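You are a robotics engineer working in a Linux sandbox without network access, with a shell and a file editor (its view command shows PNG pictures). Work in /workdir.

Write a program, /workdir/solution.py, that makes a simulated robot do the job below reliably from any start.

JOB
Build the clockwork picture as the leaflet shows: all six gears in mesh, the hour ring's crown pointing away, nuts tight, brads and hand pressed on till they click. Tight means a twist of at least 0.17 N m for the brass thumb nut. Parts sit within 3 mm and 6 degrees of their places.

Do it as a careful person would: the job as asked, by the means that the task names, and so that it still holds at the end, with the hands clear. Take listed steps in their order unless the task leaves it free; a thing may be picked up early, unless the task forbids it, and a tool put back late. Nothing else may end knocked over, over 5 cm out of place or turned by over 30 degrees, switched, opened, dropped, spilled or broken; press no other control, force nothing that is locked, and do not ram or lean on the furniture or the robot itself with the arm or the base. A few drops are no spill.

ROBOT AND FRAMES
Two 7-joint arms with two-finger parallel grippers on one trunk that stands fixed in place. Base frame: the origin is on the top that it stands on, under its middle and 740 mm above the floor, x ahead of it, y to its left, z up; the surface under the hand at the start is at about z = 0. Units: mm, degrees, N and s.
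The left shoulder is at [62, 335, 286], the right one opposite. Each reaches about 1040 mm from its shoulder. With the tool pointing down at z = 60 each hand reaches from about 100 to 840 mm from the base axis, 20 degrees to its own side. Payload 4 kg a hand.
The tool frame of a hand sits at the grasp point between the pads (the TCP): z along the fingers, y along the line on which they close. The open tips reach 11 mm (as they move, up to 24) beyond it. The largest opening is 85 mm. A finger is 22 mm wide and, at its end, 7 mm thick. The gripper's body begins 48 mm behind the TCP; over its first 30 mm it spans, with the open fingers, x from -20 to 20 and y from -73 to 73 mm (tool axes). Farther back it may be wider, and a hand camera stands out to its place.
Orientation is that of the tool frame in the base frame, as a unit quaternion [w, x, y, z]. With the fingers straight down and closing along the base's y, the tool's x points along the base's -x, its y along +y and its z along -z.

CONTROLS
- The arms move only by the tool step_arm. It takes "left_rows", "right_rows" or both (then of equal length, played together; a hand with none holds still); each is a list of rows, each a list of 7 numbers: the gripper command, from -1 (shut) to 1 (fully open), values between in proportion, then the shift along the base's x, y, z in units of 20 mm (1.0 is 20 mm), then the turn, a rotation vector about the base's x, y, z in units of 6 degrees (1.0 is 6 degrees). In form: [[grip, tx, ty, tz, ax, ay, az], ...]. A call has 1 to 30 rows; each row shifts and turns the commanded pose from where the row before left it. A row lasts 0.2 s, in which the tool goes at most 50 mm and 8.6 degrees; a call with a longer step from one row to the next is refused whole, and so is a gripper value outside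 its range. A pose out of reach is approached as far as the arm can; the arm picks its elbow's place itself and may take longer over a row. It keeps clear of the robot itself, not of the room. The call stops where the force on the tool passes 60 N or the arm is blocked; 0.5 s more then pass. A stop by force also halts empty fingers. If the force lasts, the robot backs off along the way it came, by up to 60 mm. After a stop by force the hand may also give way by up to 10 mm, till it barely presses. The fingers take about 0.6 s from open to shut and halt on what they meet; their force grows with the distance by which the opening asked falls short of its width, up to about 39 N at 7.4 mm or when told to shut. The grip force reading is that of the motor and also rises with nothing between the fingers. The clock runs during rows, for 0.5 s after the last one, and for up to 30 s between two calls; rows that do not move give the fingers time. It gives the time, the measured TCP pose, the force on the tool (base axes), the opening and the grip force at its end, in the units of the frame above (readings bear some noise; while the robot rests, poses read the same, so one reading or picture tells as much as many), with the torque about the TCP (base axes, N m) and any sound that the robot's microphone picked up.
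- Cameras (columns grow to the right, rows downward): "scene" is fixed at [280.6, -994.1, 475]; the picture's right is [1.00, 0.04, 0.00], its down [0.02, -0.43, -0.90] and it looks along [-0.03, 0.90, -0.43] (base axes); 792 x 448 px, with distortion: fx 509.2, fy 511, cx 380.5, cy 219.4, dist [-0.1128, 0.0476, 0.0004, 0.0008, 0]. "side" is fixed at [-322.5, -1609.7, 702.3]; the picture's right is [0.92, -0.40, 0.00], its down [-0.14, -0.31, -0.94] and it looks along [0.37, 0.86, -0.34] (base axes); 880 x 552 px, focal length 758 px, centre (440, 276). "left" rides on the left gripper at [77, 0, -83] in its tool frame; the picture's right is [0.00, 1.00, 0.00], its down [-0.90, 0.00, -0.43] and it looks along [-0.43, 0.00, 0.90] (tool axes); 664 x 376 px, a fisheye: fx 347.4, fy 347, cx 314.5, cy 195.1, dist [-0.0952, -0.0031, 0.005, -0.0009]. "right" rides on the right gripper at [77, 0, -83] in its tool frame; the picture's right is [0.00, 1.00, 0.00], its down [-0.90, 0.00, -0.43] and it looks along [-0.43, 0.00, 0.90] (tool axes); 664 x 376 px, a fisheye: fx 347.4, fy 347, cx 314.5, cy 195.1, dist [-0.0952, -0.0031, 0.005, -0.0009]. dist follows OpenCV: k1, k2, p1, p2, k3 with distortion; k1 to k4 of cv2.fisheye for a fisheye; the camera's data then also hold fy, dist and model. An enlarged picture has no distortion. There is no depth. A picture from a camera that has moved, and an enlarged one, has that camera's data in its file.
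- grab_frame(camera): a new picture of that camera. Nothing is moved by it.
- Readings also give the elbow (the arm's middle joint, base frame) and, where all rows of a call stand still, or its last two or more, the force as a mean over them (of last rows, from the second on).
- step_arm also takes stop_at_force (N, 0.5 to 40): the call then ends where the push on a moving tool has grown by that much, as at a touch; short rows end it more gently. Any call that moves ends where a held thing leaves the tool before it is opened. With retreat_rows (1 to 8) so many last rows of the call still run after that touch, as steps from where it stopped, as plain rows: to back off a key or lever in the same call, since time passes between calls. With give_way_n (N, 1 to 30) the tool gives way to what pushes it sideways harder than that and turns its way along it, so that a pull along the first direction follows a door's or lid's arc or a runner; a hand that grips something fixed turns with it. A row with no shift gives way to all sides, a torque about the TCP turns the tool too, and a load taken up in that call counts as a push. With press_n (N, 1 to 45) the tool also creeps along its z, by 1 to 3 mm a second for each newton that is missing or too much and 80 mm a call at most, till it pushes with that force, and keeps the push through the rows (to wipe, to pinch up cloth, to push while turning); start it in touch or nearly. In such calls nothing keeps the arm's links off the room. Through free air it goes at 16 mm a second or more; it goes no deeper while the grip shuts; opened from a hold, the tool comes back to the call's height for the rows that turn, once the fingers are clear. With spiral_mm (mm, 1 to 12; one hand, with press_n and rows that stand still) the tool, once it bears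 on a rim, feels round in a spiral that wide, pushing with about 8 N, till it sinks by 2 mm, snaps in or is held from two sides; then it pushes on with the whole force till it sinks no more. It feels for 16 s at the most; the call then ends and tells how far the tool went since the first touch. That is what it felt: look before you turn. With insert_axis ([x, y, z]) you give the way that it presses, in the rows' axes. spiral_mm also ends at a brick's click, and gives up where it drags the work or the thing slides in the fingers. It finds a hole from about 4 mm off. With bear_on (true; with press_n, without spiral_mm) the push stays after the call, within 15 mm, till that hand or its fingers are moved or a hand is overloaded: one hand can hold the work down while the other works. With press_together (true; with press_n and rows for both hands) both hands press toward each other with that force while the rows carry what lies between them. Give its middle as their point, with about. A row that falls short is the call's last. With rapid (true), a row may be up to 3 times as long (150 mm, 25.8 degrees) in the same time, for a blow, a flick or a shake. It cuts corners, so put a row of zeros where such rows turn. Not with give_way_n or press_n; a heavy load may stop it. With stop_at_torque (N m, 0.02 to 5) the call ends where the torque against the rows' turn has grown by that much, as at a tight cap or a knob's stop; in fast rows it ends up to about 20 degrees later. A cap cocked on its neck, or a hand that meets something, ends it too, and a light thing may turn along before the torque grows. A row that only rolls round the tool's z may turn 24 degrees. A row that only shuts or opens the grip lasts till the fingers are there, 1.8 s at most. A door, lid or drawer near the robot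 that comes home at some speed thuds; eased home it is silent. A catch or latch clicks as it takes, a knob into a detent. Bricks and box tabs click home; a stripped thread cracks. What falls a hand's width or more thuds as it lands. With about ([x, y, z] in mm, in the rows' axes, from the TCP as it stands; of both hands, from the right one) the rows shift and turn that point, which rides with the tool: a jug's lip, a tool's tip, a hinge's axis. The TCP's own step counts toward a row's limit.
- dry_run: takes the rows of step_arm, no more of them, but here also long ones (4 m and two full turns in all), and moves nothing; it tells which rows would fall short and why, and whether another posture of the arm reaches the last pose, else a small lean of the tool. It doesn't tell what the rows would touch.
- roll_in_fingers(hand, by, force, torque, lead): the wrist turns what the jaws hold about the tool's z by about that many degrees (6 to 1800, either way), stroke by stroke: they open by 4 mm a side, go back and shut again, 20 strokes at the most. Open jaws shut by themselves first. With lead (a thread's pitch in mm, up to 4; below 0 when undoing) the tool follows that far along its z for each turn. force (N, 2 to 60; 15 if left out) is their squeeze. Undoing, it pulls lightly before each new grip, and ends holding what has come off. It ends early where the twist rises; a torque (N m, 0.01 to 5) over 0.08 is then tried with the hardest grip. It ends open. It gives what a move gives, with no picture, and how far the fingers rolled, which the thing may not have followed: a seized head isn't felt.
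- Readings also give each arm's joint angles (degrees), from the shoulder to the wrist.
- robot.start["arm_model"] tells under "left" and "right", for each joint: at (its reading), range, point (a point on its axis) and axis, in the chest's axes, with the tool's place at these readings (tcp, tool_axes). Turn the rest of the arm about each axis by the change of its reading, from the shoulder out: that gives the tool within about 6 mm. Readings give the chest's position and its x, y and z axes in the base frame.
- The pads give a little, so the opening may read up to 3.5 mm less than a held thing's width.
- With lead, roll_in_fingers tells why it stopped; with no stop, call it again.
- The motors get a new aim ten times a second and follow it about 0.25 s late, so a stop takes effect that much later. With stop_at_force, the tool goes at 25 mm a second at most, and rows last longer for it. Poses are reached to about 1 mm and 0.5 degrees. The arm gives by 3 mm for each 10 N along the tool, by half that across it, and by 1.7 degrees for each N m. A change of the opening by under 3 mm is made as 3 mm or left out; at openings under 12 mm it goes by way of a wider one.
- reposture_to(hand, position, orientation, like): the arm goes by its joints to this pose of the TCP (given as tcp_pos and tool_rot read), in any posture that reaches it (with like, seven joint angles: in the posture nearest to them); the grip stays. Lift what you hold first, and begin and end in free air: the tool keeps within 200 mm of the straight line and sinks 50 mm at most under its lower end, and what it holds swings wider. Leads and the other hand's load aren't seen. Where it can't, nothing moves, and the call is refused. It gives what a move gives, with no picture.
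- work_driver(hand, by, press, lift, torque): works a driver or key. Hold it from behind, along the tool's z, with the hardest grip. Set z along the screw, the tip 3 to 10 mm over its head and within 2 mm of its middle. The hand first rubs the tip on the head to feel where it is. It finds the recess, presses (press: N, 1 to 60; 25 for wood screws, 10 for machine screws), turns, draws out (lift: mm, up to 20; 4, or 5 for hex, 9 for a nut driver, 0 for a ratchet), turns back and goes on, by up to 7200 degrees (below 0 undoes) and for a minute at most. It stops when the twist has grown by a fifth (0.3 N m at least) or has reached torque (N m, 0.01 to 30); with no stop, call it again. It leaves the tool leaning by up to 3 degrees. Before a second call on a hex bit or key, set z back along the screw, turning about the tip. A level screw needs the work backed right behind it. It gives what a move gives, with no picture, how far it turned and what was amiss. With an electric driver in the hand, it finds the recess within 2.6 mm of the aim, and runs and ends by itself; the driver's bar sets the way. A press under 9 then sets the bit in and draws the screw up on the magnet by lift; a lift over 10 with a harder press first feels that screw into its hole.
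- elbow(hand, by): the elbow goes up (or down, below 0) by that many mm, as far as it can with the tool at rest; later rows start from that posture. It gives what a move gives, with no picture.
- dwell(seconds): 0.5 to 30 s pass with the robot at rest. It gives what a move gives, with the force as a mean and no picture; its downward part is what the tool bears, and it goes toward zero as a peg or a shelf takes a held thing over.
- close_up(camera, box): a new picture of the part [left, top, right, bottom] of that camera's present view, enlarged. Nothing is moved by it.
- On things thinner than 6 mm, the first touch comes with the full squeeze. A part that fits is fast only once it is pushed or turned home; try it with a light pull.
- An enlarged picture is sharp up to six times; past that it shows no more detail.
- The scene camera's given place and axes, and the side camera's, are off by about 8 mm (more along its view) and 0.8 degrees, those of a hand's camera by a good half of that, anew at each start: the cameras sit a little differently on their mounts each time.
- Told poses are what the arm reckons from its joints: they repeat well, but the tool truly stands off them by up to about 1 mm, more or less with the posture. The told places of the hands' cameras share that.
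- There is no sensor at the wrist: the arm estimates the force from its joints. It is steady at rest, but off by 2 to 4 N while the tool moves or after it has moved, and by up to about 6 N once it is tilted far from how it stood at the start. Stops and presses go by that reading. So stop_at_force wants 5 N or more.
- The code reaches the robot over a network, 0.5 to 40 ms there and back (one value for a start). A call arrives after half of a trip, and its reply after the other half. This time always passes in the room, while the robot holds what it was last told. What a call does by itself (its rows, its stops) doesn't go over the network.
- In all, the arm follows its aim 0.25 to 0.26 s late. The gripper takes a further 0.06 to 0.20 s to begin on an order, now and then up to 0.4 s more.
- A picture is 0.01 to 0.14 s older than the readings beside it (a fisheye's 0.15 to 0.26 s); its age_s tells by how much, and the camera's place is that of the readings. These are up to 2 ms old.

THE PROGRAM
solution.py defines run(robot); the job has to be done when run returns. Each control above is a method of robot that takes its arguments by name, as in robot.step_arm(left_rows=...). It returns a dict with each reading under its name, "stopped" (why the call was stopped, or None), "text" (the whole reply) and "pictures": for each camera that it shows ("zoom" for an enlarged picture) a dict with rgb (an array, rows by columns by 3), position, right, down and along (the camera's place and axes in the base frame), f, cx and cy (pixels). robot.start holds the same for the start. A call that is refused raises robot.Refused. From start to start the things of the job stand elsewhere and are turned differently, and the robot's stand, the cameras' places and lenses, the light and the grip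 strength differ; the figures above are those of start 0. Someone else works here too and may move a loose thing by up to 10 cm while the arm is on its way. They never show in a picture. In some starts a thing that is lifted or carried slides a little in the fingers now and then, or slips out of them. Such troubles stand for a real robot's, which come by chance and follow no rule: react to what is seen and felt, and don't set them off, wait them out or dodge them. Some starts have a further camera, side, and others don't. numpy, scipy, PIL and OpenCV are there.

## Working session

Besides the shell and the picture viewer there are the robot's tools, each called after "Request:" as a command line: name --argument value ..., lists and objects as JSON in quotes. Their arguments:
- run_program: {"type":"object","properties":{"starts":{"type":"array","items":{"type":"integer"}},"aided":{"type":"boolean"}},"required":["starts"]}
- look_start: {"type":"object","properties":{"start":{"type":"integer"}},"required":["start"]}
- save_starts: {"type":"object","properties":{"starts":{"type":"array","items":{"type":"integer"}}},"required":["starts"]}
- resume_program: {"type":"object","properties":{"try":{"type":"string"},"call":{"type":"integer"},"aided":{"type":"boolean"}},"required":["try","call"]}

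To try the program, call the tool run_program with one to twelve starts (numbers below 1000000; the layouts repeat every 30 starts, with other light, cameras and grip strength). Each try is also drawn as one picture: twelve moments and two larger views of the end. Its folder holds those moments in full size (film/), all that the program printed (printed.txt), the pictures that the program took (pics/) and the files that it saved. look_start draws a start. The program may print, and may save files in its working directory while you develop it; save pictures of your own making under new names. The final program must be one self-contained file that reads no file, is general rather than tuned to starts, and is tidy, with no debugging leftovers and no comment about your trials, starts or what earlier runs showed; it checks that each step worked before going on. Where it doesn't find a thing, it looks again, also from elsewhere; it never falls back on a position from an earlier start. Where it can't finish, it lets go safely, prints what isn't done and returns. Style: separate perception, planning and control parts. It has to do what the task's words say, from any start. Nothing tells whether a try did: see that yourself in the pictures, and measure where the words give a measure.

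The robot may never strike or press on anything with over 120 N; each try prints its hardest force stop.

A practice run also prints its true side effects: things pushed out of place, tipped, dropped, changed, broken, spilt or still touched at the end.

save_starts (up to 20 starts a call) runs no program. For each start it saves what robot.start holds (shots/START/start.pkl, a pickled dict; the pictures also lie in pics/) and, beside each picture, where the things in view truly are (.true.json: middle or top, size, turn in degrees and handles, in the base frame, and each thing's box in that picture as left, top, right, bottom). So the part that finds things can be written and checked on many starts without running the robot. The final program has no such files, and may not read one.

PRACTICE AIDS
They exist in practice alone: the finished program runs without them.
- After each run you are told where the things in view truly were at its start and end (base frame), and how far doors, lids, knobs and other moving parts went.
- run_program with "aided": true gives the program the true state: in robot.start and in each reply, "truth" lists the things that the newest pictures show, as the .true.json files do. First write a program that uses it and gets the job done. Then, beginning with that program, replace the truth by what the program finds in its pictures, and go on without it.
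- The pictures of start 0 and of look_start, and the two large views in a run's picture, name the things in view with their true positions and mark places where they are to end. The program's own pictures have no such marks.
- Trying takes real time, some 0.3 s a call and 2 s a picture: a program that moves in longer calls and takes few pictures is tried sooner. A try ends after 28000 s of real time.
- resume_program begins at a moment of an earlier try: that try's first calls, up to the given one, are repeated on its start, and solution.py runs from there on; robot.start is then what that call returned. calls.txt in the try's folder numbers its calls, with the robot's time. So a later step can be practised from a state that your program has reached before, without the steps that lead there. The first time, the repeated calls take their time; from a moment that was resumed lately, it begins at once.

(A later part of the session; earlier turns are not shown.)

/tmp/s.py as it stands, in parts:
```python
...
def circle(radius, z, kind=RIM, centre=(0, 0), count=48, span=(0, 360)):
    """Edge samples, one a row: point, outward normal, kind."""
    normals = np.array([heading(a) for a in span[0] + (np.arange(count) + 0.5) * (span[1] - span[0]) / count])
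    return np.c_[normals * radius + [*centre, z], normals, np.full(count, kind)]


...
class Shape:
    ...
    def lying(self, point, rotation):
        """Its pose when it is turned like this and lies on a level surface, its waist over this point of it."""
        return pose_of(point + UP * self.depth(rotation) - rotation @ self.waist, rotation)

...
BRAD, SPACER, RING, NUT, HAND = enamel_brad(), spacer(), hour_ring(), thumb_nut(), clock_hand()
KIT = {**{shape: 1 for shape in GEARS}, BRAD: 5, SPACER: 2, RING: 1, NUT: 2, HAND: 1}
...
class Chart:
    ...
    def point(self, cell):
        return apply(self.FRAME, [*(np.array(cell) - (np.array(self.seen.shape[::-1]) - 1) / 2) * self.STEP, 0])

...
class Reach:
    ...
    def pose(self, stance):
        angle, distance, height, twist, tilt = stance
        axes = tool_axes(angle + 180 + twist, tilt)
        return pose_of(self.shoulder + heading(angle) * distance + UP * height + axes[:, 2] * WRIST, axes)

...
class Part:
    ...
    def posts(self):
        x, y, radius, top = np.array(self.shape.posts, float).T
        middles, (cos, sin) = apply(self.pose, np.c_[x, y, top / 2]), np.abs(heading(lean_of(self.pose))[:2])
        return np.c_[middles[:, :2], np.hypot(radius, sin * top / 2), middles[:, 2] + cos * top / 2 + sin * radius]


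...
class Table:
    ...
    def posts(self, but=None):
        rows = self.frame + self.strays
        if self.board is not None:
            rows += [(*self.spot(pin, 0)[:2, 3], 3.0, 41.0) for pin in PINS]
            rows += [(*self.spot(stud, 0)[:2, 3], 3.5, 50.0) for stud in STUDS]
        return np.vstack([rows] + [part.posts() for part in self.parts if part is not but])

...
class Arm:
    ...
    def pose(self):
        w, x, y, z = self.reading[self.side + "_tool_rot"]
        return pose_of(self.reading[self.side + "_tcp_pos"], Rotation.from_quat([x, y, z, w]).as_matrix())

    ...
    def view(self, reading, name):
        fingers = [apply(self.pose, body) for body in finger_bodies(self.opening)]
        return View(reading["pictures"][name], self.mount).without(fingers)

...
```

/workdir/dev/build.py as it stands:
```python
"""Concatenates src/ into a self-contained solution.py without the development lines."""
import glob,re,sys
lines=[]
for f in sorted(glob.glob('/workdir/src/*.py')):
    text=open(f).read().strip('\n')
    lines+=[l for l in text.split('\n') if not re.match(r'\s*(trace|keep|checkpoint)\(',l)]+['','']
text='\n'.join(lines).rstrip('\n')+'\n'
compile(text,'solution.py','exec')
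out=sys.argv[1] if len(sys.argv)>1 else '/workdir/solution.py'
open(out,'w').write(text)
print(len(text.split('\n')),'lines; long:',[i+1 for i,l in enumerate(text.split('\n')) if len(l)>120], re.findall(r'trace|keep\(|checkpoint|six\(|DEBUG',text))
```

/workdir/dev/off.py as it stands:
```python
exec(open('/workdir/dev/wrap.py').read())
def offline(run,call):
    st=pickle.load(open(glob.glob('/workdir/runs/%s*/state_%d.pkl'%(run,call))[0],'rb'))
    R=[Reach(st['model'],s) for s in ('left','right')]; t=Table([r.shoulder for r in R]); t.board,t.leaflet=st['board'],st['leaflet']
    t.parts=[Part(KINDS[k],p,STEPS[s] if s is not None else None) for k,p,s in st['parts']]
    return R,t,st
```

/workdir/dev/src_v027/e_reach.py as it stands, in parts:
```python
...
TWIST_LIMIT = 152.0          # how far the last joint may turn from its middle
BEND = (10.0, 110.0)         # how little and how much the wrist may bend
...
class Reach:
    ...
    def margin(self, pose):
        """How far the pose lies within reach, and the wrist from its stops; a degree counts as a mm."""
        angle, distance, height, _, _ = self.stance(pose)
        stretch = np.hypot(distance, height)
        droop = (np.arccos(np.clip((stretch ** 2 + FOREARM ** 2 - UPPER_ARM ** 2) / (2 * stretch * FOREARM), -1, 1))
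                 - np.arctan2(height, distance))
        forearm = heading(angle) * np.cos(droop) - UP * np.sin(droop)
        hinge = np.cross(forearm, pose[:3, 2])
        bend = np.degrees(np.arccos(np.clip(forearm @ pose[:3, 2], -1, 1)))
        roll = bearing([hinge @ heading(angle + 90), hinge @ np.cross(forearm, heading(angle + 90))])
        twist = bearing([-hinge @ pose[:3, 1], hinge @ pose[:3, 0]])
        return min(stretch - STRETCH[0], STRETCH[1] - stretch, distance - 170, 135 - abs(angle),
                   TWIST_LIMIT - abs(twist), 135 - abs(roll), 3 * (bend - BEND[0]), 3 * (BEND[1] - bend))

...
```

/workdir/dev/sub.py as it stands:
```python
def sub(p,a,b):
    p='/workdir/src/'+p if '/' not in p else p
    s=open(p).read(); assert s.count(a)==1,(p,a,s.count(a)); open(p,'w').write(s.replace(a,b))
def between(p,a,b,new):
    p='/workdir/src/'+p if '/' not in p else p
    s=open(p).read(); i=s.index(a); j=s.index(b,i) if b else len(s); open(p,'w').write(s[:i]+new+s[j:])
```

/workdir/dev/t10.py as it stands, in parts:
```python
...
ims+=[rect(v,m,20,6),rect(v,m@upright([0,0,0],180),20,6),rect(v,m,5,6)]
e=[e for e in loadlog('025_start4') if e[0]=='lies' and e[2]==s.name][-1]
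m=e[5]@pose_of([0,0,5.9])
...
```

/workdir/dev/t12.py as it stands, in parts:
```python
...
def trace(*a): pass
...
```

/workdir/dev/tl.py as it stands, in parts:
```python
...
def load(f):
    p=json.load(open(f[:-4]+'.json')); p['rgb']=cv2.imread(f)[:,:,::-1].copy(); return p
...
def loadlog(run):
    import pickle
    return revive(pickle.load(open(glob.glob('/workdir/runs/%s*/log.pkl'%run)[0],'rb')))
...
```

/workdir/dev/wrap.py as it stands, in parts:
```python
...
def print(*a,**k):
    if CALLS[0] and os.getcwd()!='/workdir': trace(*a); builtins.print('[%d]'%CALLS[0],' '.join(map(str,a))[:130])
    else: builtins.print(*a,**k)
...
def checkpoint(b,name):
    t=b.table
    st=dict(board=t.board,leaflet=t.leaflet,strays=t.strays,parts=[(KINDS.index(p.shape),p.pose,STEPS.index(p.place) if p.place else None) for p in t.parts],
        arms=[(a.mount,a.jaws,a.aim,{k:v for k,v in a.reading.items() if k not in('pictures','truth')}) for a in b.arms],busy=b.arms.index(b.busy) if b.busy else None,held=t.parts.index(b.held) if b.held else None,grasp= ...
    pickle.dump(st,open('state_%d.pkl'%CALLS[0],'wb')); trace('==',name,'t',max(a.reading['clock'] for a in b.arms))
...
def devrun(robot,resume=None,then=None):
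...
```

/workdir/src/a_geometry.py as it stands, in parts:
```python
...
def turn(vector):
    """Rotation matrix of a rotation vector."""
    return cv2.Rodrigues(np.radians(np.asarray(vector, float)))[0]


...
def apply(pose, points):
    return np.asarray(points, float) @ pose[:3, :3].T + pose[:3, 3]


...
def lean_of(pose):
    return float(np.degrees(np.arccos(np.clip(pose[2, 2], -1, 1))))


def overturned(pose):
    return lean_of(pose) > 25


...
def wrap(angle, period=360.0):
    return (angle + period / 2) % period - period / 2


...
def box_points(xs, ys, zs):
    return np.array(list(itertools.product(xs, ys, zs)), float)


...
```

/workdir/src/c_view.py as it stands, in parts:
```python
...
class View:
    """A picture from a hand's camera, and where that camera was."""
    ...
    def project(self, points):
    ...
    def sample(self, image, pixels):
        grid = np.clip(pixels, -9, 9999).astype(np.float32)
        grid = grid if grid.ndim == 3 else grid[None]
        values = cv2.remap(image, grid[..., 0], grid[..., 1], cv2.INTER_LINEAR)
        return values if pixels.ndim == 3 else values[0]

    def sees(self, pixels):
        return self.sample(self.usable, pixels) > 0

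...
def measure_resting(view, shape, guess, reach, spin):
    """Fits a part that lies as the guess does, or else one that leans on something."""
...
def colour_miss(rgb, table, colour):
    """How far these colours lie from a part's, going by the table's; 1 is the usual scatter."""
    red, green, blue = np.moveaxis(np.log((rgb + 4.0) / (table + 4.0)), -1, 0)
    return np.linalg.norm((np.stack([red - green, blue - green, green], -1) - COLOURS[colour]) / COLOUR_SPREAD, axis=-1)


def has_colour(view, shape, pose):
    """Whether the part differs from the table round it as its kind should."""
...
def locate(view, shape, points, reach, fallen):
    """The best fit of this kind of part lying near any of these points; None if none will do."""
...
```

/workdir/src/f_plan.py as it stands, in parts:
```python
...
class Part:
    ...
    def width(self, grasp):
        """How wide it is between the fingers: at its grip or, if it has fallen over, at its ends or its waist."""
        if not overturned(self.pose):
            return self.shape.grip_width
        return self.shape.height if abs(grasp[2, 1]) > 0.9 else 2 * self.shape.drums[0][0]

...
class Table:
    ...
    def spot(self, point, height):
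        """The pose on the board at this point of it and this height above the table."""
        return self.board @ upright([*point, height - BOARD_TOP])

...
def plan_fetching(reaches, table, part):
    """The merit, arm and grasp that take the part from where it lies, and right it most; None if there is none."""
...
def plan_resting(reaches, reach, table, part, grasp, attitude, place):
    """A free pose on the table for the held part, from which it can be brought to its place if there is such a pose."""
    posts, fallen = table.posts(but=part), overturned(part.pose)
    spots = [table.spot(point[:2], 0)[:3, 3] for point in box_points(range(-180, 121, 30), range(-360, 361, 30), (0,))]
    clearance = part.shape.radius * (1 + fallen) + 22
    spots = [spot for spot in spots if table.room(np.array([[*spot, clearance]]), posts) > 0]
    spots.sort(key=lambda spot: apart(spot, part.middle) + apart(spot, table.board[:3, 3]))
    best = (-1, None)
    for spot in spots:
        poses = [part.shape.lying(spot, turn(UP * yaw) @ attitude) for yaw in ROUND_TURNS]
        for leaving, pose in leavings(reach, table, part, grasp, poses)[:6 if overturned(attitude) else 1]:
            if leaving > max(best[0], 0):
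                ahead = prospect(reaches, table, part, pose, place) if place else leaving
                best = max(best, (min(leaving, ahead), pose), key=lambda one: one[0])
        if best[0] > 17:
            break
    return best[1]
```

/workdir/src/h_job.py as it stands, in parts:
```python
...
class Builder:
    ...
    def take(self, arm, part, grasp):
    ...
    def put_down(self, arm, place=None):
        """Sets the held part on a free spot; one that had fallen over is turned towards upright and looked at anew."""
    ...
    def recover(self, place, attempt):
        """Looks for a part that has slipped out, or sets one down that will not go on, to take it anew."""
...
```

```bash
cd /workdir; grep -h " lies " runs/02[3-5]*/trace.txt runs/02[3-5]*/printed.txt 2>/dev/null | python3 -c "
import sys,re
r=[]
for l in sys.stdin:
    m=re.findall(r'\[([^\]]*)\]',l)
    if len(m)>=3:
        a=float(m[-1].split()[0]); r.append(-a if ' left ' in l else a)
print(sorted(r)[-8:],sorted(r)[:4])"
cat > /tmp/e5.py <<'E'
exec(open('/workdir/dev/sub.py').read())
sub('e_reach.py','''distance - 170, 135 - abs(angle),
                   TWIST_LIMIT - abs(twist), 135 - abs(roll), 3 * (bend - BEND[0]), 3 * (BEND[1] - bend))''','''distance - 170, TWIST_LIMIT - abs(twist),
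                   135 - abs(roll), 3 * (bend - BEND[0]), 3 * (BEND[1] - bend),
                   3 * (self.sign * angle - SWING[0]), 3 * (SWING[1] - self.sign * angle))''')
sub('e_reach.py','DOWN = ','SWING = (-84.0, 130.0)       # how far the arm may swing towards the trunk and outwards\nDOWN = ')
sub('f_plan.py','''    spots = [table.spot(point[:2], 0)[:3, 3] for point in box_points(range(-180, 121, 30), range(-360, 361, 30), (0,))]
    clearance = part.shape.radius * (1 + fallen) + 22
''','''    spots = [table.spot(point[:2], 0)[:3, 3] for point in box_points(range(-210, 151, 30), range(-420, 421, 30), (0,))]
    clearance = max(part.shape.radius, fallen * part.width(grasp)) + 22
''')
E
python /tmp/e5.py; python dev/t12.py | cut -c1-200
cat > solution.py <<'E'
exec(open('/workdir/dev/wrap.py').read())
def flips(b):
    t=b.table
    t.parts=[p for p in t.parts if p.shape in (RING,GEARS[1],GEARS[2],GEARS[4])]
    def add(s,x,y,lean=0,yaw=0,roll=0): p=Part(s,s.lying(np.array([x,y,0.]),turn(UP*yaw)@turn([0,lean,0])@turn(UP*roll))); t.parts.append(p); return p
    P=[add(NUT,316,-463,90,63),add(BRAD,289.5,-399,90,-117),add(SPACER,378.6,-637,90,51),add(HAND,185.7,-283.3,90,31,83),add(GEARS[3],396,-487,180),add(BRAD,154.6,-262.2,90,177),add(BRAD,445,309.5,90,-4),add(NUT,385.3,-309,90,56)]
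    add(BRAD,478,-314);add(BRAD,168,-49);add(SPACER,230,-390);add(GEARS[0],190,-592);add(GEARS[5],383,-265)
    for p in P:
        s=p.shape; trace('=====',s.name); checkpoint(b,s.name)
        for k in range(4):
            try:
                pl=plan_fetching(b.reaches,t,p)
                if not pl: print('no plan'); break
                arm=b.arms[b.reaches.index(pl[1])]; b.take(arm,p,pl[2]); others=[q for q in t.parts if q is not p]
                b.put_down(arm,STEPS[0] if s in GEARS else next(x for x in STEPS if x.shape is s))
                new=[q for q in t.parts if q not in others and q.shape is s]
                if not new: print('lost',s.name); break
                p=new[0]; print(s.name,'lean',round(lean_of(p.pose)))
                if not overturned(p.pose): break
            except Setback as why:
                print('Setback',why)
                if b.held: b.ready=False; b.recover(STEPS[0],1)
                if p not in t.parts: break
def run(robot): devrun(robot,('025_start4',94,300),flips)
E
```

```text
[85.82, 86.47, 88.27, 89.43, 93.63, 93.77, 104.14, 104.14] [-103.62, -102.14, -84.47, -80.19]
clock hand 90 merit -4 1 [ 26.98 354.99 -29.23   4.02  42.  ] low 0.7 | unrest 6 lean 6 (array([136.24, 121.52]), array([ 56.41, 541.93, -32.54, 123.59, -42.  ]), np.float64(-2.6)) 0.0 0.3s
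enamel brad 90 merit -39 0 [-80.44 600.91  51.7   77.44   2.  ] low 2.9 | unrest 41 lean 89 (array([ 224.23, -183.18]), array([-72.27, 545.62,  51.54,  -2.73,   3.  ]), np.float64(2.8)) 0.0 0.8s
enamel brad 90 merit 4 1 [-64.26 296.57 -29.23 -52.74  42.  ] low 0.7 | unrest 6 lean 6 (array([465.05,  59.19]), array([  60.13,  697.61,  -33.86, -135.13,  -42.  ]), np.float64(-3.9)) 0.1 1.4s
enamel brad 90 merit 3 0 [ -3.4  608.01 -29.23  -0.6   42.  ] low 0.7 | unrest 6 lean 6 (array([464.94,  58.4 ]), array([-57.76, 550.02, -33.86, 117.76, -42.  ]), np.float64(-3.9)) 0.1 2.1s
brass thumb  90 merit 2 1 [  5.96 344.09  -4.45  57.04  35.  ] low 1.5 | unrest 10 lean 13 (array([137.62, 121.52]), array([ 56.81, 539.39, -30.58, 123.19, -42.  ]), np.float64(-0.3)) 0.1 0.7s
brass thumb  90 merit 2 0 [-45.44 639.95 -29.55 -78.56 -42.  ] low 0.7 | unrest 6 lean 6 (array([ 373.12, -239.68]), array([-42.01, 568.68, -31.28, 102.01,  42.  ]), np.float64(-1.0)) 0.1 0.5s
copper space 90 merit 3 1 [-16.4  477.7  -29.25  67.4   42.  ] low 0.7 | unrest 6 lean 6 (array([464.97,  59.48]), array([  60.17,  698.06,  -31.63, -135.17,  -42.  ]), np.float64(-1.7)) 0.1 1.4s
medium brass 180 merit -26 1 [-61.5  304.26 -31.34 -88.5   42.  ] low 0.7 | unrest 34 lean 72 (array([378.33, 267.05]), array([  36.05,  577.55, -128.16,   83.95,  -66.  ]), np.float64(-4.0)) 0.2 1.7s
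brass thumb  180 merit -39 0 [-18.2  445.4  -29.57  18.2   42.  ] low 0.7 | unrest 48 lean 96 (array([463.67, 140.44]), array([-49.04, 530.02, -29.01, 124.04, -42.  ]), np.float64(1.3)) 0.3 0.4s
enamel brad 180 merit -39 0 [-35.68 366.12 -29.23 -39.32  42.  ] low 0.7 | unrest 48 lean 96 (array([464.85, 144.83]), array([-48.91, 529.21, -31.61, 123.91, -42.  ]), np.float64(-1.7)) 0.2 0.6s
clock hand 166 merit -19 0 [ 28.73 351.67  15.32  11.27  28.  ] low 0.7 | unrest 34 lean 72 (array([ 168.4 , -178.72]), array([ -51.21,  652.82, -115.69, -128.79,  -66.  ]), np.float64(8.5)) 0.0 0.3s
largest bras 142 merit 5 0 [ 40.7  413.87  20.79  59.3   28.  ] low 12.1 | unrest 9 lean 72 (array([ 136.52, -118.47]), array([ -57.21,  533.59,  -13.68, -122.79,  -42.  ]), np.float64(21.2)) 0.1 0.7s
brass thumb  39 merit 22 1 [ 77.45 645.31  54.48 -67.45   0.  ] low 6.3 | unrest 2 lean 0 (array([226.66, 240.77]), array([ 53.56, 527.39, -21.48,  81.44, -39.  ]), np.float64(-2.1)) 0.0 0.3s
```

Request:
resume_program --try "026_start4" --call 300 --aided true

```text
start 4: the program ran to its end; ended at 1064 s after 155 calls; force stops 0; side effects: none; picture: runs/028_start4/film.png
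truly, at the start (base frame, mm): largest brass gear middle [144.0, 25.0, 14.0], turned -136.0 degrees; large pewter gear middle [128.0, -456.0, 7.0], turned -116.0 degrees; smallest copper gear middle [292.0, 184.0, 7.0], turned -169.0 degrees; medium brass gear middle [121.0, -136.0, 7.0], turned -94.0 degrees; small pewter gear middle [316.0, -327.0, 7.0], turned 108.0 degrees; broad copper gear middle [311.0, -218.0, 7.0], turned -31.0 degrees; copper spacer middle [233.0, 199.0, 7.0], turned 161.0 degrees; copper spacer middle [400.0, 352.0, 7.0], turned -95.0 degrees; hour ring middle [265.0, 302.0, 12.0], turned 0.0 degrees; enamel brad middle [300.0, -389.0, 6.0], turned -167.0 degrees; enamel brad middle [164.0, -55.0, 6.0], turned -39.0 degrees; enamel brad middle [460.0, -170.0, 6.0], turned 146.0 degrees; enamel brad middle [447.0, 30.0, 6.0], turned -123.0 degrees; enamel brad middle [169.0, 369.0, 6.0], turned 131.0 degrees; brass thumb nut middle [318.0, 486.0, 7.0], turned 3.0 degrees; brass thumb nut middle [364.0, 198.0, 7.0], turned 39.0 degrees
truly, at the end (base frame, mm): largest brass gear middle [191.0, -592.0, 14.0], turned -173.0 degrees; large pewter gear middle [127.0, -456.0, 7.0], turned -118.0 degrees; smallest copper gear middle [292.0, 184.0, 7.0], turned -169.0 degrees; medium brass gear middle [385.0, 347.0, 7.0], turned 54.0 degrees; small pewter gear middle [316.0, -327.0, 7.0], turned 108.0 degrees; broad copper gear middle [383.0, -265.0, 7.0], turned -32.0 degrees; copper spacer middle [231.0, -390.0, 7.0], turned 121.0 degrees; copper spacer middle [436.0, 119.0, 7.0], turned 22.0 degrees; hour ring middle [265.0, 302.0, 12.0], turned 0.0 degrees; enamel brad middle [465.0, 60.0, 6.0], turned 173.0 degrees; enamel brad middle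 [168.0, -49.0, 6.0], turned -38.0 degrees; enamel brad middle [479.0, -314.0, 6.0], turned -48.0 degrees; enamel brad middle [433.0, -120.0, 6.0], turned 126.0 degrees; enamel brad middle [228.0, 180.0, 6.0], turned -42.0 degrees; brass thumb nut middle [137.0, 123.0, 7.0], turned 78.0 degrees; brass thumb nut middle [437.0, 178.0, 7.0], turned 149.0 degrees
[320] brass thumb nut lean 0
[337] enamel brad lean 0
[352] copper spacer lean 0
[370] clock hand lean 0
[387] medium brass gear lean 0
[405] enamel brad lean 90
[422] enamel brad lean 0
[438] enamel brad lean 0
[454] brass thumb nut lean 0
[455] DONE 0
```

```bash
cd /workdir; grep -v "fits\|MISS" runs/028_start4/trace.txt | cut -c1-175 | head -90; echo; grep -H " lies " runs/02[3-5]*/trace.txt runs/02[3-5]*/printed.txt 2>/dev/null | python3 -c "
import sys,re
for l in sys.stdin:
    m=re.findall(r'\[([^\]]*)\]',l)
    if len(m)>=3:
        a=float(m[-1].split()[0]); a=-a if ' left ' in l else a
        if a>78 or a<-100: print(l.strip()[:200])"
```

```text
[303] ===== brass thumb nut
[303] == brass thumb nut t 646.4
[307]   lies brass thumb nut right [ 312.39 -470.78   12.68  -46.84   81.25   51.11] 0.93 0.93 [  5.96 344.09  -4.45  57.04  35.  ]
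[309]     feel [ 0.09 -0.43 -0.08] [2.1, 0.3, 0.7] None
[310]   opening 24.6 [ 0.19 -0.43  0.02]
[310]   resting [135.67 121.52  10.05] 12.5 [ 56.82 539.75 -30.94 123.18 -42.  ]
[315]     feel [-0.53  0.34  2.51] [2.6, 0.0, 5.1] None
[320]     blob [137.17 123.33] 16.18 brass thumb nut [137.17 122.03   0.02   0.     0.01   3.06]
[320] brass thumb nut lean 0
[320] ===== enamel brad
[320] == enamel brad t 696.3
[323]   lies enamel brad right [ 292.32 -395.14    8.22   89.15   50.49  -85.01] 0.96 0.96 [-64.26 296.57 -29.23 -52.74  42.  ]
[325]     feel [-0.13 -0.38 -0.46] [2.1, 0.2, 1.7] None
[326]   opening 16.0 [-0.13 -0.38 -0.46]
[326]   resting [465.16  58.78   4.88] 5.72 [  60.1   697.31  -33.58 -135.1   -42.  ]
[331]     feel [0.44 0.25 5.65] [1.9, 1.2, 1.8] stopped in row 16 (right hand): the force on the tool changed by as mu
[337]     blob [467.  58.] 11.18 enamel brad [465.3   58.49   0.01  -0.     0.    -7.33]
[337] enamel brad lean 0
[337] ===== copper spacer
[337] == copper spacer t 744.1
[339]   lies copper spacer right [ 373.91 -642.74    7.6   -39.73   83.8    39.53] 0.97 0.97 [-16.4  477.7  -29.25  67.4   42.  ]
[341]     feel [-0.11  0.04 -0.65] [0.9, 0.8, 1.1] None
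[342]   opening 14.8 [-0.21  0.14 -0.45]
[342]   resting [435.66 119.02   7.79] 6.4 [ 27.58 550.31 -31.62  92.42 -42.  ]
[347]     feel [-0.34  0.35  3.3 ] [0.9, -1.4, 7.0] None
[352]     blob [436. 117.] 11.18 copper spacer [435.34 117.43  -0.    -0.03   0.     0.  ]
[352] copper spacer lean 0
[352] ===== clock hand
[352] == clock hand t 787.7
[354]   lies clock hand right [ 181.17 -285.86    8.22   45.39   93.44   85.95] 0.83 0.83 [ 26.98 354.99 -29.23   4.02  42.  ]
[356]     feel [ 0.56 -0.37 -0.65] [2.3, 1.4, 1.1] None
[357]   opening 16.0 [ 0.56 -0.27 -0.45]
[357]   resting [376.41 209.52   6.41] 6.47 [ 38.78 609.38 -32.2   96.22 -42.  ]
[362]     feel [0.44 0.54 3.77] [0.9, -1.1, 7.3] None
[368]     blob [370. 202.] 21.63 None None
[369]     blob [759. 164.] 12.04 None None
[369]     spots [([378.0, 210.0], 0.8), ([240.0, 302.0], 0.41), ([366.0, 130.0], 0.4), ([558.0, 188.0], 0.39), ([398.0, 86.0], 0.39), ([398.0, 72.0], 0.38), ([298.0, 304.0], 0
[370]     picked [ 377.82  209.34    0.01   -0.      0.   -142.85]
[370] clock hand lean 0
[370] ===== medium brass gear
[370] == medium brass gear t 824.2
[373]   lies medium brass gear right [ 396.33 -487.56   14.45    9.78  179.4    -0.12] 0.85 0.85 [-61.5  304.26 -31.34 -88.5   42.  ]
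[375]     feel [0.03 0.03 0.26] [3.1, 0.8, 2.1] None
[376]   opening 47.2 [ 0.03 -0.07  0.36]
[376]   resting [377.66 359.51  22.81] 72.21 [  42.55  635.17 -128.57   77.45  -66.  ]
[382]     feel [-0.19 -0.22  2.16] [2.4, 0.3, 3.6] None
[387]     blob [384.34 345.55] 24.98 medium brass gear [384.65 346.34  -0.06  -0.02   0.     2.98]
[387] medium brass gear lean 0
[387] ===== enamel brad
[387] == enamel brad t 880.3
[392]   lies enamel brad left [ 158.63 -261.3     8.18  117.77  -23.59 -118.44] 0.95 0.95 [-74.6  618.14  44.28  71.6   12.  ]
[394]     feel [-0.04  0.05  0.55] [-0.6, -1.4, -2.8] None
[395]   opening 15.6 [-0.04  0.05  0.55]
[395]   resting [ 192.92 -208.97    8.05] 90.3 [-74.35 622.22  44.82  14.35  12.  ]
[399]     feel [-0.04  0.23  2.21] [-1.4, 1.3, 3.8] None
[404]     blob [ 192.21 -209.09] 9.85 enamel brad [ 194.65 -213.01    8.13  -84.69   71.55  103.93]
[405]     blob [ 363. -288.] 12.53 None None
[405] enamel brad lean 90
[409]   lies enamel brad right [ 194.98 -213.05    8.18  -85.68   70.22  103.85] 0.97 0.97 [ 77.92 262.53  15.4   41.83  28.  ]
[411]     feel [ 0.31 -0.22  1.36] [1.6, 0.5, 2.3] None
[412]   opening 15.6 [ 0.31 -0.12  1.36]
[412]   resting [226.16 180.77   6.6 ] 20.08 [ 49.87 592.5  -31.25 115.13 -42.  ]
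[416]     feel [-0.01  0.2   3.02] [3.5, -0.4, 5.1] None
[421]     blob [291. 250.] 12.53 None None
[422]     blob [228.  179.7] 10.49 enamel brad [228.08 179.31   0.01  -0.01  -0.01 -11.5 ]
[422] enamel brad lean 0
[422] ===== enamel brad
[422] == enamel brad t 968.1
[425]   lies enamel brad left [440.9  310.19   8.27   6.44  89.74  -0.14] 0.94 0.94 [ -3.4  608.01 -29.23  -0.6   42.  ]
[427]     feel [ 0.3  -0.21  0.5 ] [1.1, -0.7, -1.4] None
[428]   opening 16.0 [ 0.4  -0.41  0.6 ]
[428]   resting [ 433.66 -120.97    4.93] 6.09 [-71.68 475.43 -33.31  71.68 -42.  ]
[433]     feel [0.03 0.13 5.19] [0.9, -0.5, 2.6] stopped in row 15 (left hand): the force on the tool changed by as muc
[438]     blob [ 434. -120.] 10.77 enamel brad [ 432.57 -119.87    0.01    0.      0.      5.31]
[438] enamel brad lean 0
[438] ===== brass thumb nut
[438] == brass thumb nut t 1012.6
[441]   lies brass thumb nut right [ 380.44 -316.69   12.75  -45.28   80.49   43.17] 0.93 0.93 [ 24.43 493.17 -29.55  31.57  42.  ]
[443]     feel [-0.2  -0.73 -0.64] [2.0, 1.9, 1.3] None
[444]   opening 25.0 [-0.2  -0.63 -0.54]
[444]   resting [436.16 179.02   9.33] 5.44 [ 33.32 581.54 -32.03  86.68 -42.  ]
[449]     feel [-0.13 -0.27  3.41] [1.4, -0.3, 6.7] None
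[454]     blob [437.76 177.38] 16.65 brass thumb nut [436.63 177.22   0.02  -0.01   0.01  -0.43]
[454] brass thumb nut lean 0
[455] DONE 0

runs/023_start0/printed.txt:[250]   lies enamel brad left [ 106.89 -206.74    0.04   -0.     -0.      4.66] 0.96 0.7 [-85.14 539.89  50.71 120.19  -0.  ]
runs/023_start1/printed.txt:[352]   lies copper spacer right [117.05 224.86  -0.03   0.04  -0.01  -1.71] 1.0 0.75 [ 84.14 558.02  52.06 -95.86   0.  ]
runs/023_start2/printed.txt:[132]   lies large pewter gear right [  62.6  -509.6    -0.08    0.      0.1     2.52] 0.93 0.93 [-103.62  272.72   39.67  -23.83   19.96]
runs/023_start2/printed.txt:[190]   lies medium brass gear left [125.55 -11.78  -0.12  -0.01   0.02  -7.82] 0.94 0.94 [-79.21 347.32  55.97  41.57   0.03]
runs/023_start2/printed.txt:[243]   lies enamel brad left [ 182.38 -270.61    0.06   -0.01    0.     -6.65] 0.97 0.71 [-78.52 612.01  50.52  -8.15   0.  ]
runs/023_start2/printed.txt:[290]   lies enamel brad left [ 157.52 -133.19    0.04    0.      0.01    2.04] 0.95 0.69 [-78.17 472.74  50.52 -99.98   0.  ]
runs/023_start2/printed.txt:[396]   lies copper spacer right [ 73.29 101.43  -0.     0.01   0.01  -0.18] 1.0 0.74 [ 88.27 432.37  51.96 -68.45   0.01]
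runs/023_start3/printed.txt:[175]   lies smallest copper gear right [114.39 209.98  -0.02   0.02   0.01  70.97] 1.0 0.99 [ 84.18 542.65  56.   -84.14   0.  ]
runs/023_start3/printed.txt:[193]   lies medium brass gear left [  29.46 -151.59   -0.07    0.02   -0.03  -10.76] 0.93 0.93 [-93.63 482.23  55.96 -77.18   0.02]
runs/023_start3/printed.txt:[209]   lies small pewter gear left [ 170.89 -279.97   -0.03    0.02    0.04   13.02] 0.95 0.95 [-79.63 620.2   55.96  52.15   0.01]
runs/023_start3/printed.txt:[344]   lies enamel brad left [  44.96 -242.28    0.05    0.01    0.     12.42] 0.9 0.68 [-104.14  474.79   16.53 -123.2    28.  ]
runs/024_start3/printed.txt:[346]   lies enamel brad left [  46.39 -242.47    0.07    0.     -0.01   12.43] 0.88 0.66 [-104.14  474.79   16.53 -123.2    28.  ]
runs/024_start3/printed.txt:[358]   lies enamel brad left [ 115.79 -121.21    0.03   -0.      0.    179.85] 0.99 0.72 [-82.99 453.54  50.5   83.05   0.  ]
runs/025_start4/printed.txt:[127]   lies large pewter gear left [ 191.43 -298.44   -0.06    0.03    0.05  118.  ] 0.94 0.94 [-78.17 642.73  56.1   37.71   0.  ]
runs/025_start4/printed.txt:[134]   lies large pewter gear left [ 182.02 -297.5    -0.05    0.04    0.05  124.  ] 0.0 0.0 [-78.15 642.09  56.04 -23.85  -0.03]
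runs/025_start4/printed.txt:[141]   lies large pewter gear left [ 173.02 -214.78   -0.15   -0.07    0.04   -2.88] 0.95 0.95 [ -78.09  556.29   56.02 -124.83   -0.  ]
runs/025_start4/printed.txt:[173]   lies medium brass gear left [ 120.66 -135.39   -0.1    -0.06    0.05    8.05] 0.94 0.94 [-82.56 470.91  56.08  41.33  -0.01]
runs/025_start5/printed.txt:[119]   lies large pewter gear left [  90.28 -144.65   -0.09   -0.03    0.01    4.01] 0.96 0.96 [-86.47 475.5   55.97  30.06  -0.03]
runs/025_start5/printed.txt:[332]   lies enamel brad left [ 165.06 -240.22    0.03    0.     -0.    -29.67] 0.97 0.71 [-79.5  579.88  50.5   79.54   0.  ]
runs/025_start5/printed.txt:[356]   lies copper spacer right [139.46 220.08  -0.03   0.02   0.01  -3.63] 1.0 0.75 [  81.61  555.54   51.96 -105.24    0.03]
runs/025_start6/printed.txt:[198]   lies small pewter gear left [ 101.97 -224.23   -0.09    0.01    0.02  -10.62] 0.95 0.95 [-85.82 555.07  56.07 104.81   0.02]
runs/025_start6/printed.txt:[254]   lies enamel brad left [ 108.27 -112.26    0.04    0.01    0.    -13.57] 0.9 0.67 [ -84.01  444.34   50.61 -110.02    0.01]
runs/025_start6/printed.txt:[275]   lies enamel brad left [ 155.88 -119.52    0.04    0.01   -0.     -2.89] 0.93 0.69 [ -78.17  459.42   50.61 -105.45    0.01]
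runs/025_start7/printed.txt:[375]   lies copper spacer left [117.35 -35.08  -0.02  -0.01   0.    -0.08] 1.0 0.79 [-78.05 428.68  46.94  17.96  12.01]
runs/025_start7/printed.txt:[479]   lies brass thumb nut right [134.96 202.51   0.02   0.03   0.     0.64] 1.0 0.74 [  81.92  538.14   51.55 -111.32   -0.  ]
runs/025_start8/printed.txt:[134]   lies large pewter gear right [  78.84 -474.71   -0.1     0.12   -0.     -0.75] 0.89 0.89 [-102.14  279.86   22.1   -18.6    28.1 ]
runs/025_start8/printed.txt:[179]   lies medium brass gear left [  65.77 -173.94   -0.13    0.04   -0.01    5.56] 0.94 0.94 [ -89.43  502.64   56.35 -105.5     0.  ]
runs/025_start8/printed.txt:[214]   lies broad copper gear left [ 144.86 -181.2    -0.13    0.03   -0.02    5.92] 0.93 0.93 [ -80.61  517.26   56.35 -133.92   -0.02]
runs/025_start9/printed.txt:[305]   lies enamel brad left [  31.95 -107.76    0.04    0.     -0.      0.  ] 0.96 0.7 [-93.77 438.52  50.61  63.86  -0.  ]
runs/025_start9/printed.txt:[348]   lies copper spacer right [144.25 207.52  -0.05   0.02   0.01  -1.06] 1.0 0.79 [ 81.08 544.8   52.06  98.32  -0.01]
```

View /workdir/runs/028_start4/film.png

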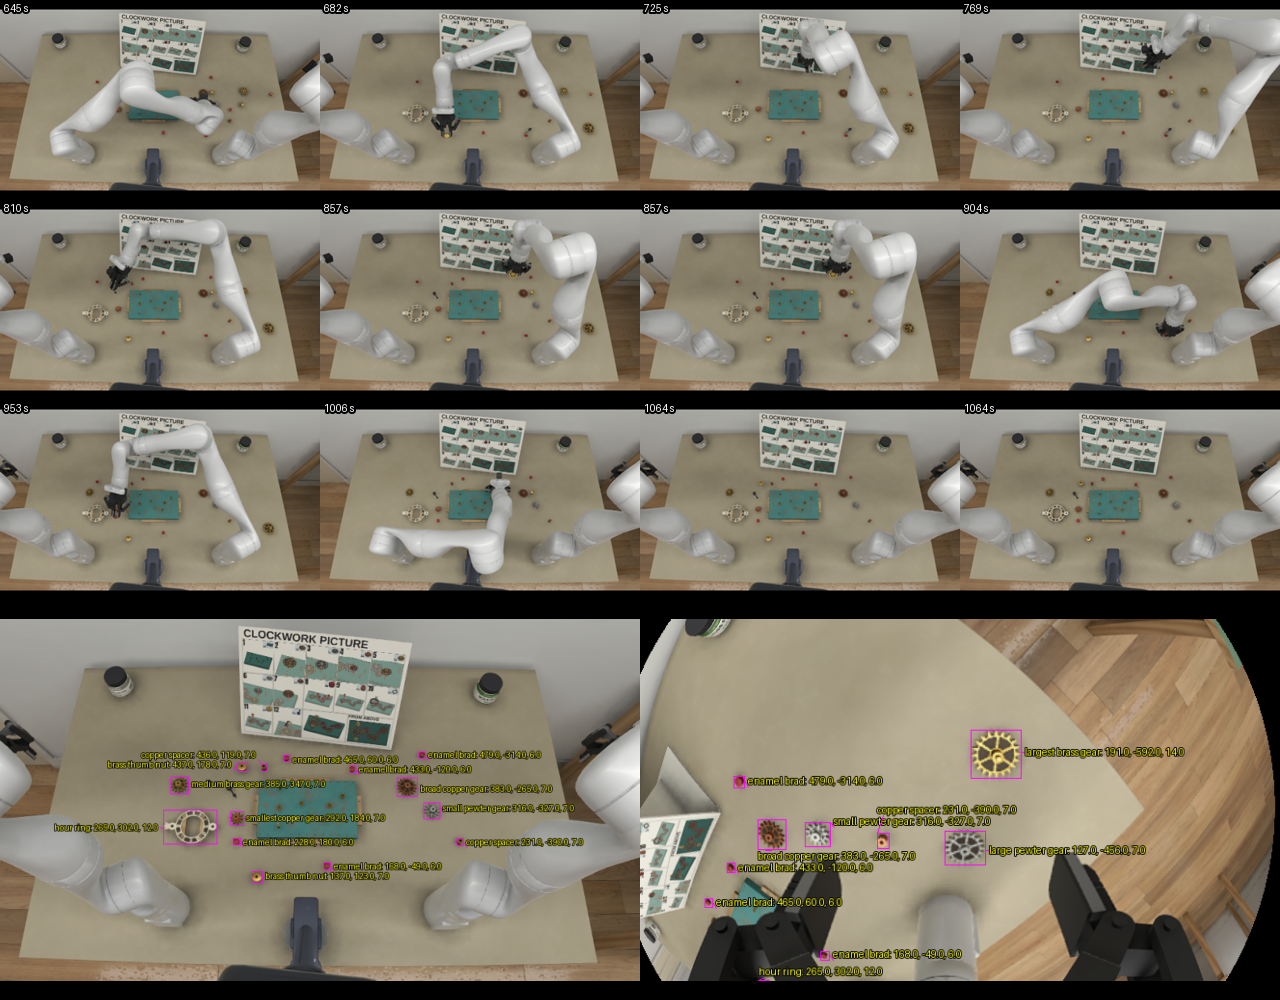

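```bash
cd /workdir; grep "^\[36[89]\]\|^\[370\]" runs/028_start4/trace.txt | cut -c1-260; cat > /tmp/e6.py <<'E'
exec(open('/workdir/dev/sub.py').read())
sub('e_reach.py','SWING = (-84.0, 130.0)       # how','SWING = (-115.0, 135.0)      # how')
sub('e_reach.py','3 * (self.sign * angle - SWING[0]), 3 * (SWING[1] - self.sign * angle))','self.sign * angle - SWING[0], SWING[1] - self.sign * angle)')
E
python /tmp/e6.py; ls runs/028_start4/pics | sed -n '1,400p' | grep -v json | tr '\n' ' ' | cut -c1-900; sed -n '366,371p' runs/028_start4/calls.txt | cut -c1-160
```

```text
[368]       fits clock hand [(0, 3, 0, 0.91, 0.91), (179, 34, 11, 0.65, 0.65), (168, 29, 11, 0.64, 0.64), (171, 15, 11, 0.54, 0.54)]
[368]     blob [370. 202.] 21.63 None None
[369]     blob [759. 164.] 12.04 None None
[369]     spots [([378.0, 210.0], 0.8), ([240.0, 302.0], 0.41), ([366.0, 130.0], 0.4), ([558.0, 188.0], 0.39), ([398.0, 86.0], 0.39), ([398.0, 72.0], 0.38), ([298.0, 304.0], 0.38), ([398.0, 106.0], 0.38)]
[370]       fits clock hand [(0, -59, 0, 0.9, 0.9), (179, 26, 11, 0.7, 0.7), (168, 30, 11, 0.62, 0.62), (165, -118, 11, 0.49, 0.49)]
[370]     picked [ 377.82  209.34    0.01   -0.      0.   -142.85]
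[370] clock hand lean 0
[370] ===== medium brass gear
[370] == medium brass gear t 824.2
345_zoom.png 347_left.png 348_right.png 352_zoom.png 365_right.png 366_zoom.png 369_zoom.png 383_right.png 384_zoom.png 386_zoom.png 399_right.png 400_zoom.png 402_zoom.png 416_right.png 417_zoom.png 418_zoom.png 419_zoom.png 422_zoom.png 436_right.png 437_zoom.png 442_zoom.png 454_left.png 455_zoom.png 456_zoom.png 460_zoom.png 472_right.png 473_zoom.png 474_zoom.png 477_zoom.png 490_left.png 491_zoom.png 494_zoom.png 506_right.png 507_zoom.png 
366 824.2 s step_arm
367 824.2 s grab_frame
368 824.5 s close_up
369 827.3 s close_up
370 827.9 s close_up
371 837.4 s step_arm
```

```bash
cd /workdir; cat > dev/t13.py <<'E'
exec(open('dev/tl.py').read())
def trace(*a): pass
S={s.name:s for s in KIT}
import collections
D=collections.defaultdict(list)
def val(v,shape,pose):
    middle=apply(pose,shape.waist); sw=apply(pose,circle(*shape.swatch)[:,:3]); tb=circle(shape.radius+9,0,centre=middle[:2])[:,:3]
    own,ar=(np.median(v.sample(v.rgb,v.project(p)),axis=0) for p in (sw,tb)); r,g,b=np.log((own+4)/(ar+4)); return np.array([r-g,b-g,g,colour_miss(own,ar,shape.colour)])
for run in ['025_start%d'%k for k in range(4,10)]:
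    for e in loadlog(run):
        if e[0]=='lies':
            s=S[e[2]]
            if measure_resting(e[1],s,e[5],3,10).good: D[s.colour].append(val(e[1],s,e[5]))
for e in loadlog('028_start4'):
    if e[0]=='pick': f=locate(e[1],HAND,e[3],15,False); print('pick',val(e[1],HAND,f.pose))
for c,v in D.items(): v=np.array(v); print(c,len(v),'mean',v.mean(0),'min',v.min(0),'max',v.max(0))
E
python dev/t13.py
```

```text
pick [-0.06  0.17 -0.7   0.73]
brass 31 mean [ 0.13 -0.46  0.03  0.55] min [-0.08 -0.51 -0.26  0.13] max [ 0.19 -0.35  0.32  1.62]
pewter 18 mean [-0.06  0.13  0.15  0.46] min [-0.07  0.1  -0.13  0.18] max [-0.04  0.15  0.47  0.91]
copper 31 mean [ 0.36 -0.24 -0.21  0.51] min [ 0.17 -0.28 -0.58  0.21] max [ 0.4  -0.2   0.15  1.41]
red 33 mean [ 0.81  0.1  -0.79  0.74] min [ 0.63  0.06 -0.94  0.24] max [ 0.94  0.15 -0.55  1.14]
ivory 8 mean [-0.03  0.05  0.35  0.12] min [-0.04  0.04  0.32  0.08] max [-0.02  0.07  0.39  0.21]
black 5 mean [-0.06  0.18 -0.78  0.58] min [-0.07  0.16 -0.91  0.39] max [-0.03  0.21 -0.67  0.82]
```

```bash
cd /workdir; cat > /tmp/t.py <<'E'
exec(open('dev/off.py').read())
def trace(*a): pass
R,t,st=offline('028_start4',370)
v=View(load('runs/028_start4/pics/366_zoom.png'),st['arms'][1][0])
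f=locate(v,HAND,[np.array([370,202,0.])],25,False); print(f.quality,f.pose[:3,3])
px=v.project(circle(47,0,centre=f.pose[:2,3])[:,:3]); print('share of the circle in view',v.sees(px).mean(),has_colour(v,HAND,f.pose))
E
python /tmp/t.py
cat > /tmp/e7.py <<'E'
exec(open('/workdir/dev/sub.py').read())
between('c_view.py','    table = circle(shape.radius + 9','    return colour_miss(own','''    table = view.project(circle(shape.posts[0][2] + 12, 0, centre=middle[:2])[:, :3])
    table = table[view.sees(table)]
    if len(table) < 8:
        return False
    own, around = (np.median(view.sample(view.rgb, pixels), axis=0) for pixels in (view.project(swatch), table))
''')
E
python /tmp/e7.py; python /tmp/t.py
cat > /tmp/t2.py <<'E'
exec(open('dev/tl.py').read())
def trace(*a): pass
S={s.name:s for s in KIT}; bad=n=0
for run in ['025_start%d'%k for k in range(4,10)]:
    for e in loadlog(run):
        if e[0]=='lies' and measure_resting(e[1],S[e[2]],e[5],3,10).good:
            n+=1
            if not has_colour(e[1],S[e[2]],e[5]): print(run,e[2],e[-1])
print(n)
E
python /tmp/t2.py; python dev/build.py /tmp/s.py | tee /tmp/b.txt; for n in $(grep -o '[0-9]\+' /tmp/b.txt | tail -n +2); do sed -n ${n}p /tmp/s.py; done
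```

```text
126
1811 lines; long: [190, 970, 1097, 1308, 1487] []
                              for lean, roll in self.tumbles if fallen for yaw in range(0, 360 if lean < 170 else 1, 60)]
        for height in [0.0, BOARD_TOP] + [*{round(top) for _, _, radius, top in self.posts() if 15 < radius and top < 50}]:
    return min(((unrest(part.shape, rotation) + strain, rotation) for rotation, strain in options), key=lambda one: one[0])
        stopped = self.note(self.robot.roll_in_fingers(hand=self.side, by=float(angle), lead=THREAD_PITCH, torque=torque))
        view = arm.look_at(np.vstack([drum_points(point, shape.radius + 16, point[2], point[2] + 20) for point in points]))Traceback (most recent call last):
  File "/tmp/t.py", line 5, in <module>
    f=locate(v,HAND,[np.array([370,202,0.])],25,False); print(f.quality,f.pose[:3,3])
                                                              ^^^^^^^^^
AttributeError: 'NoneType' object has no attribute 'quality'
Traceback (most recent call last):
  File "/tmp/t.py", line 5, in <module>
    f=locate(v,HAND,[np.array([370,202,0.])],25,False); print(f.quality,f.pose[:3,3])
                                                              ^^^^^^^^^
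AttributeError: 'NoneType' object has no attribute 'quality'
```

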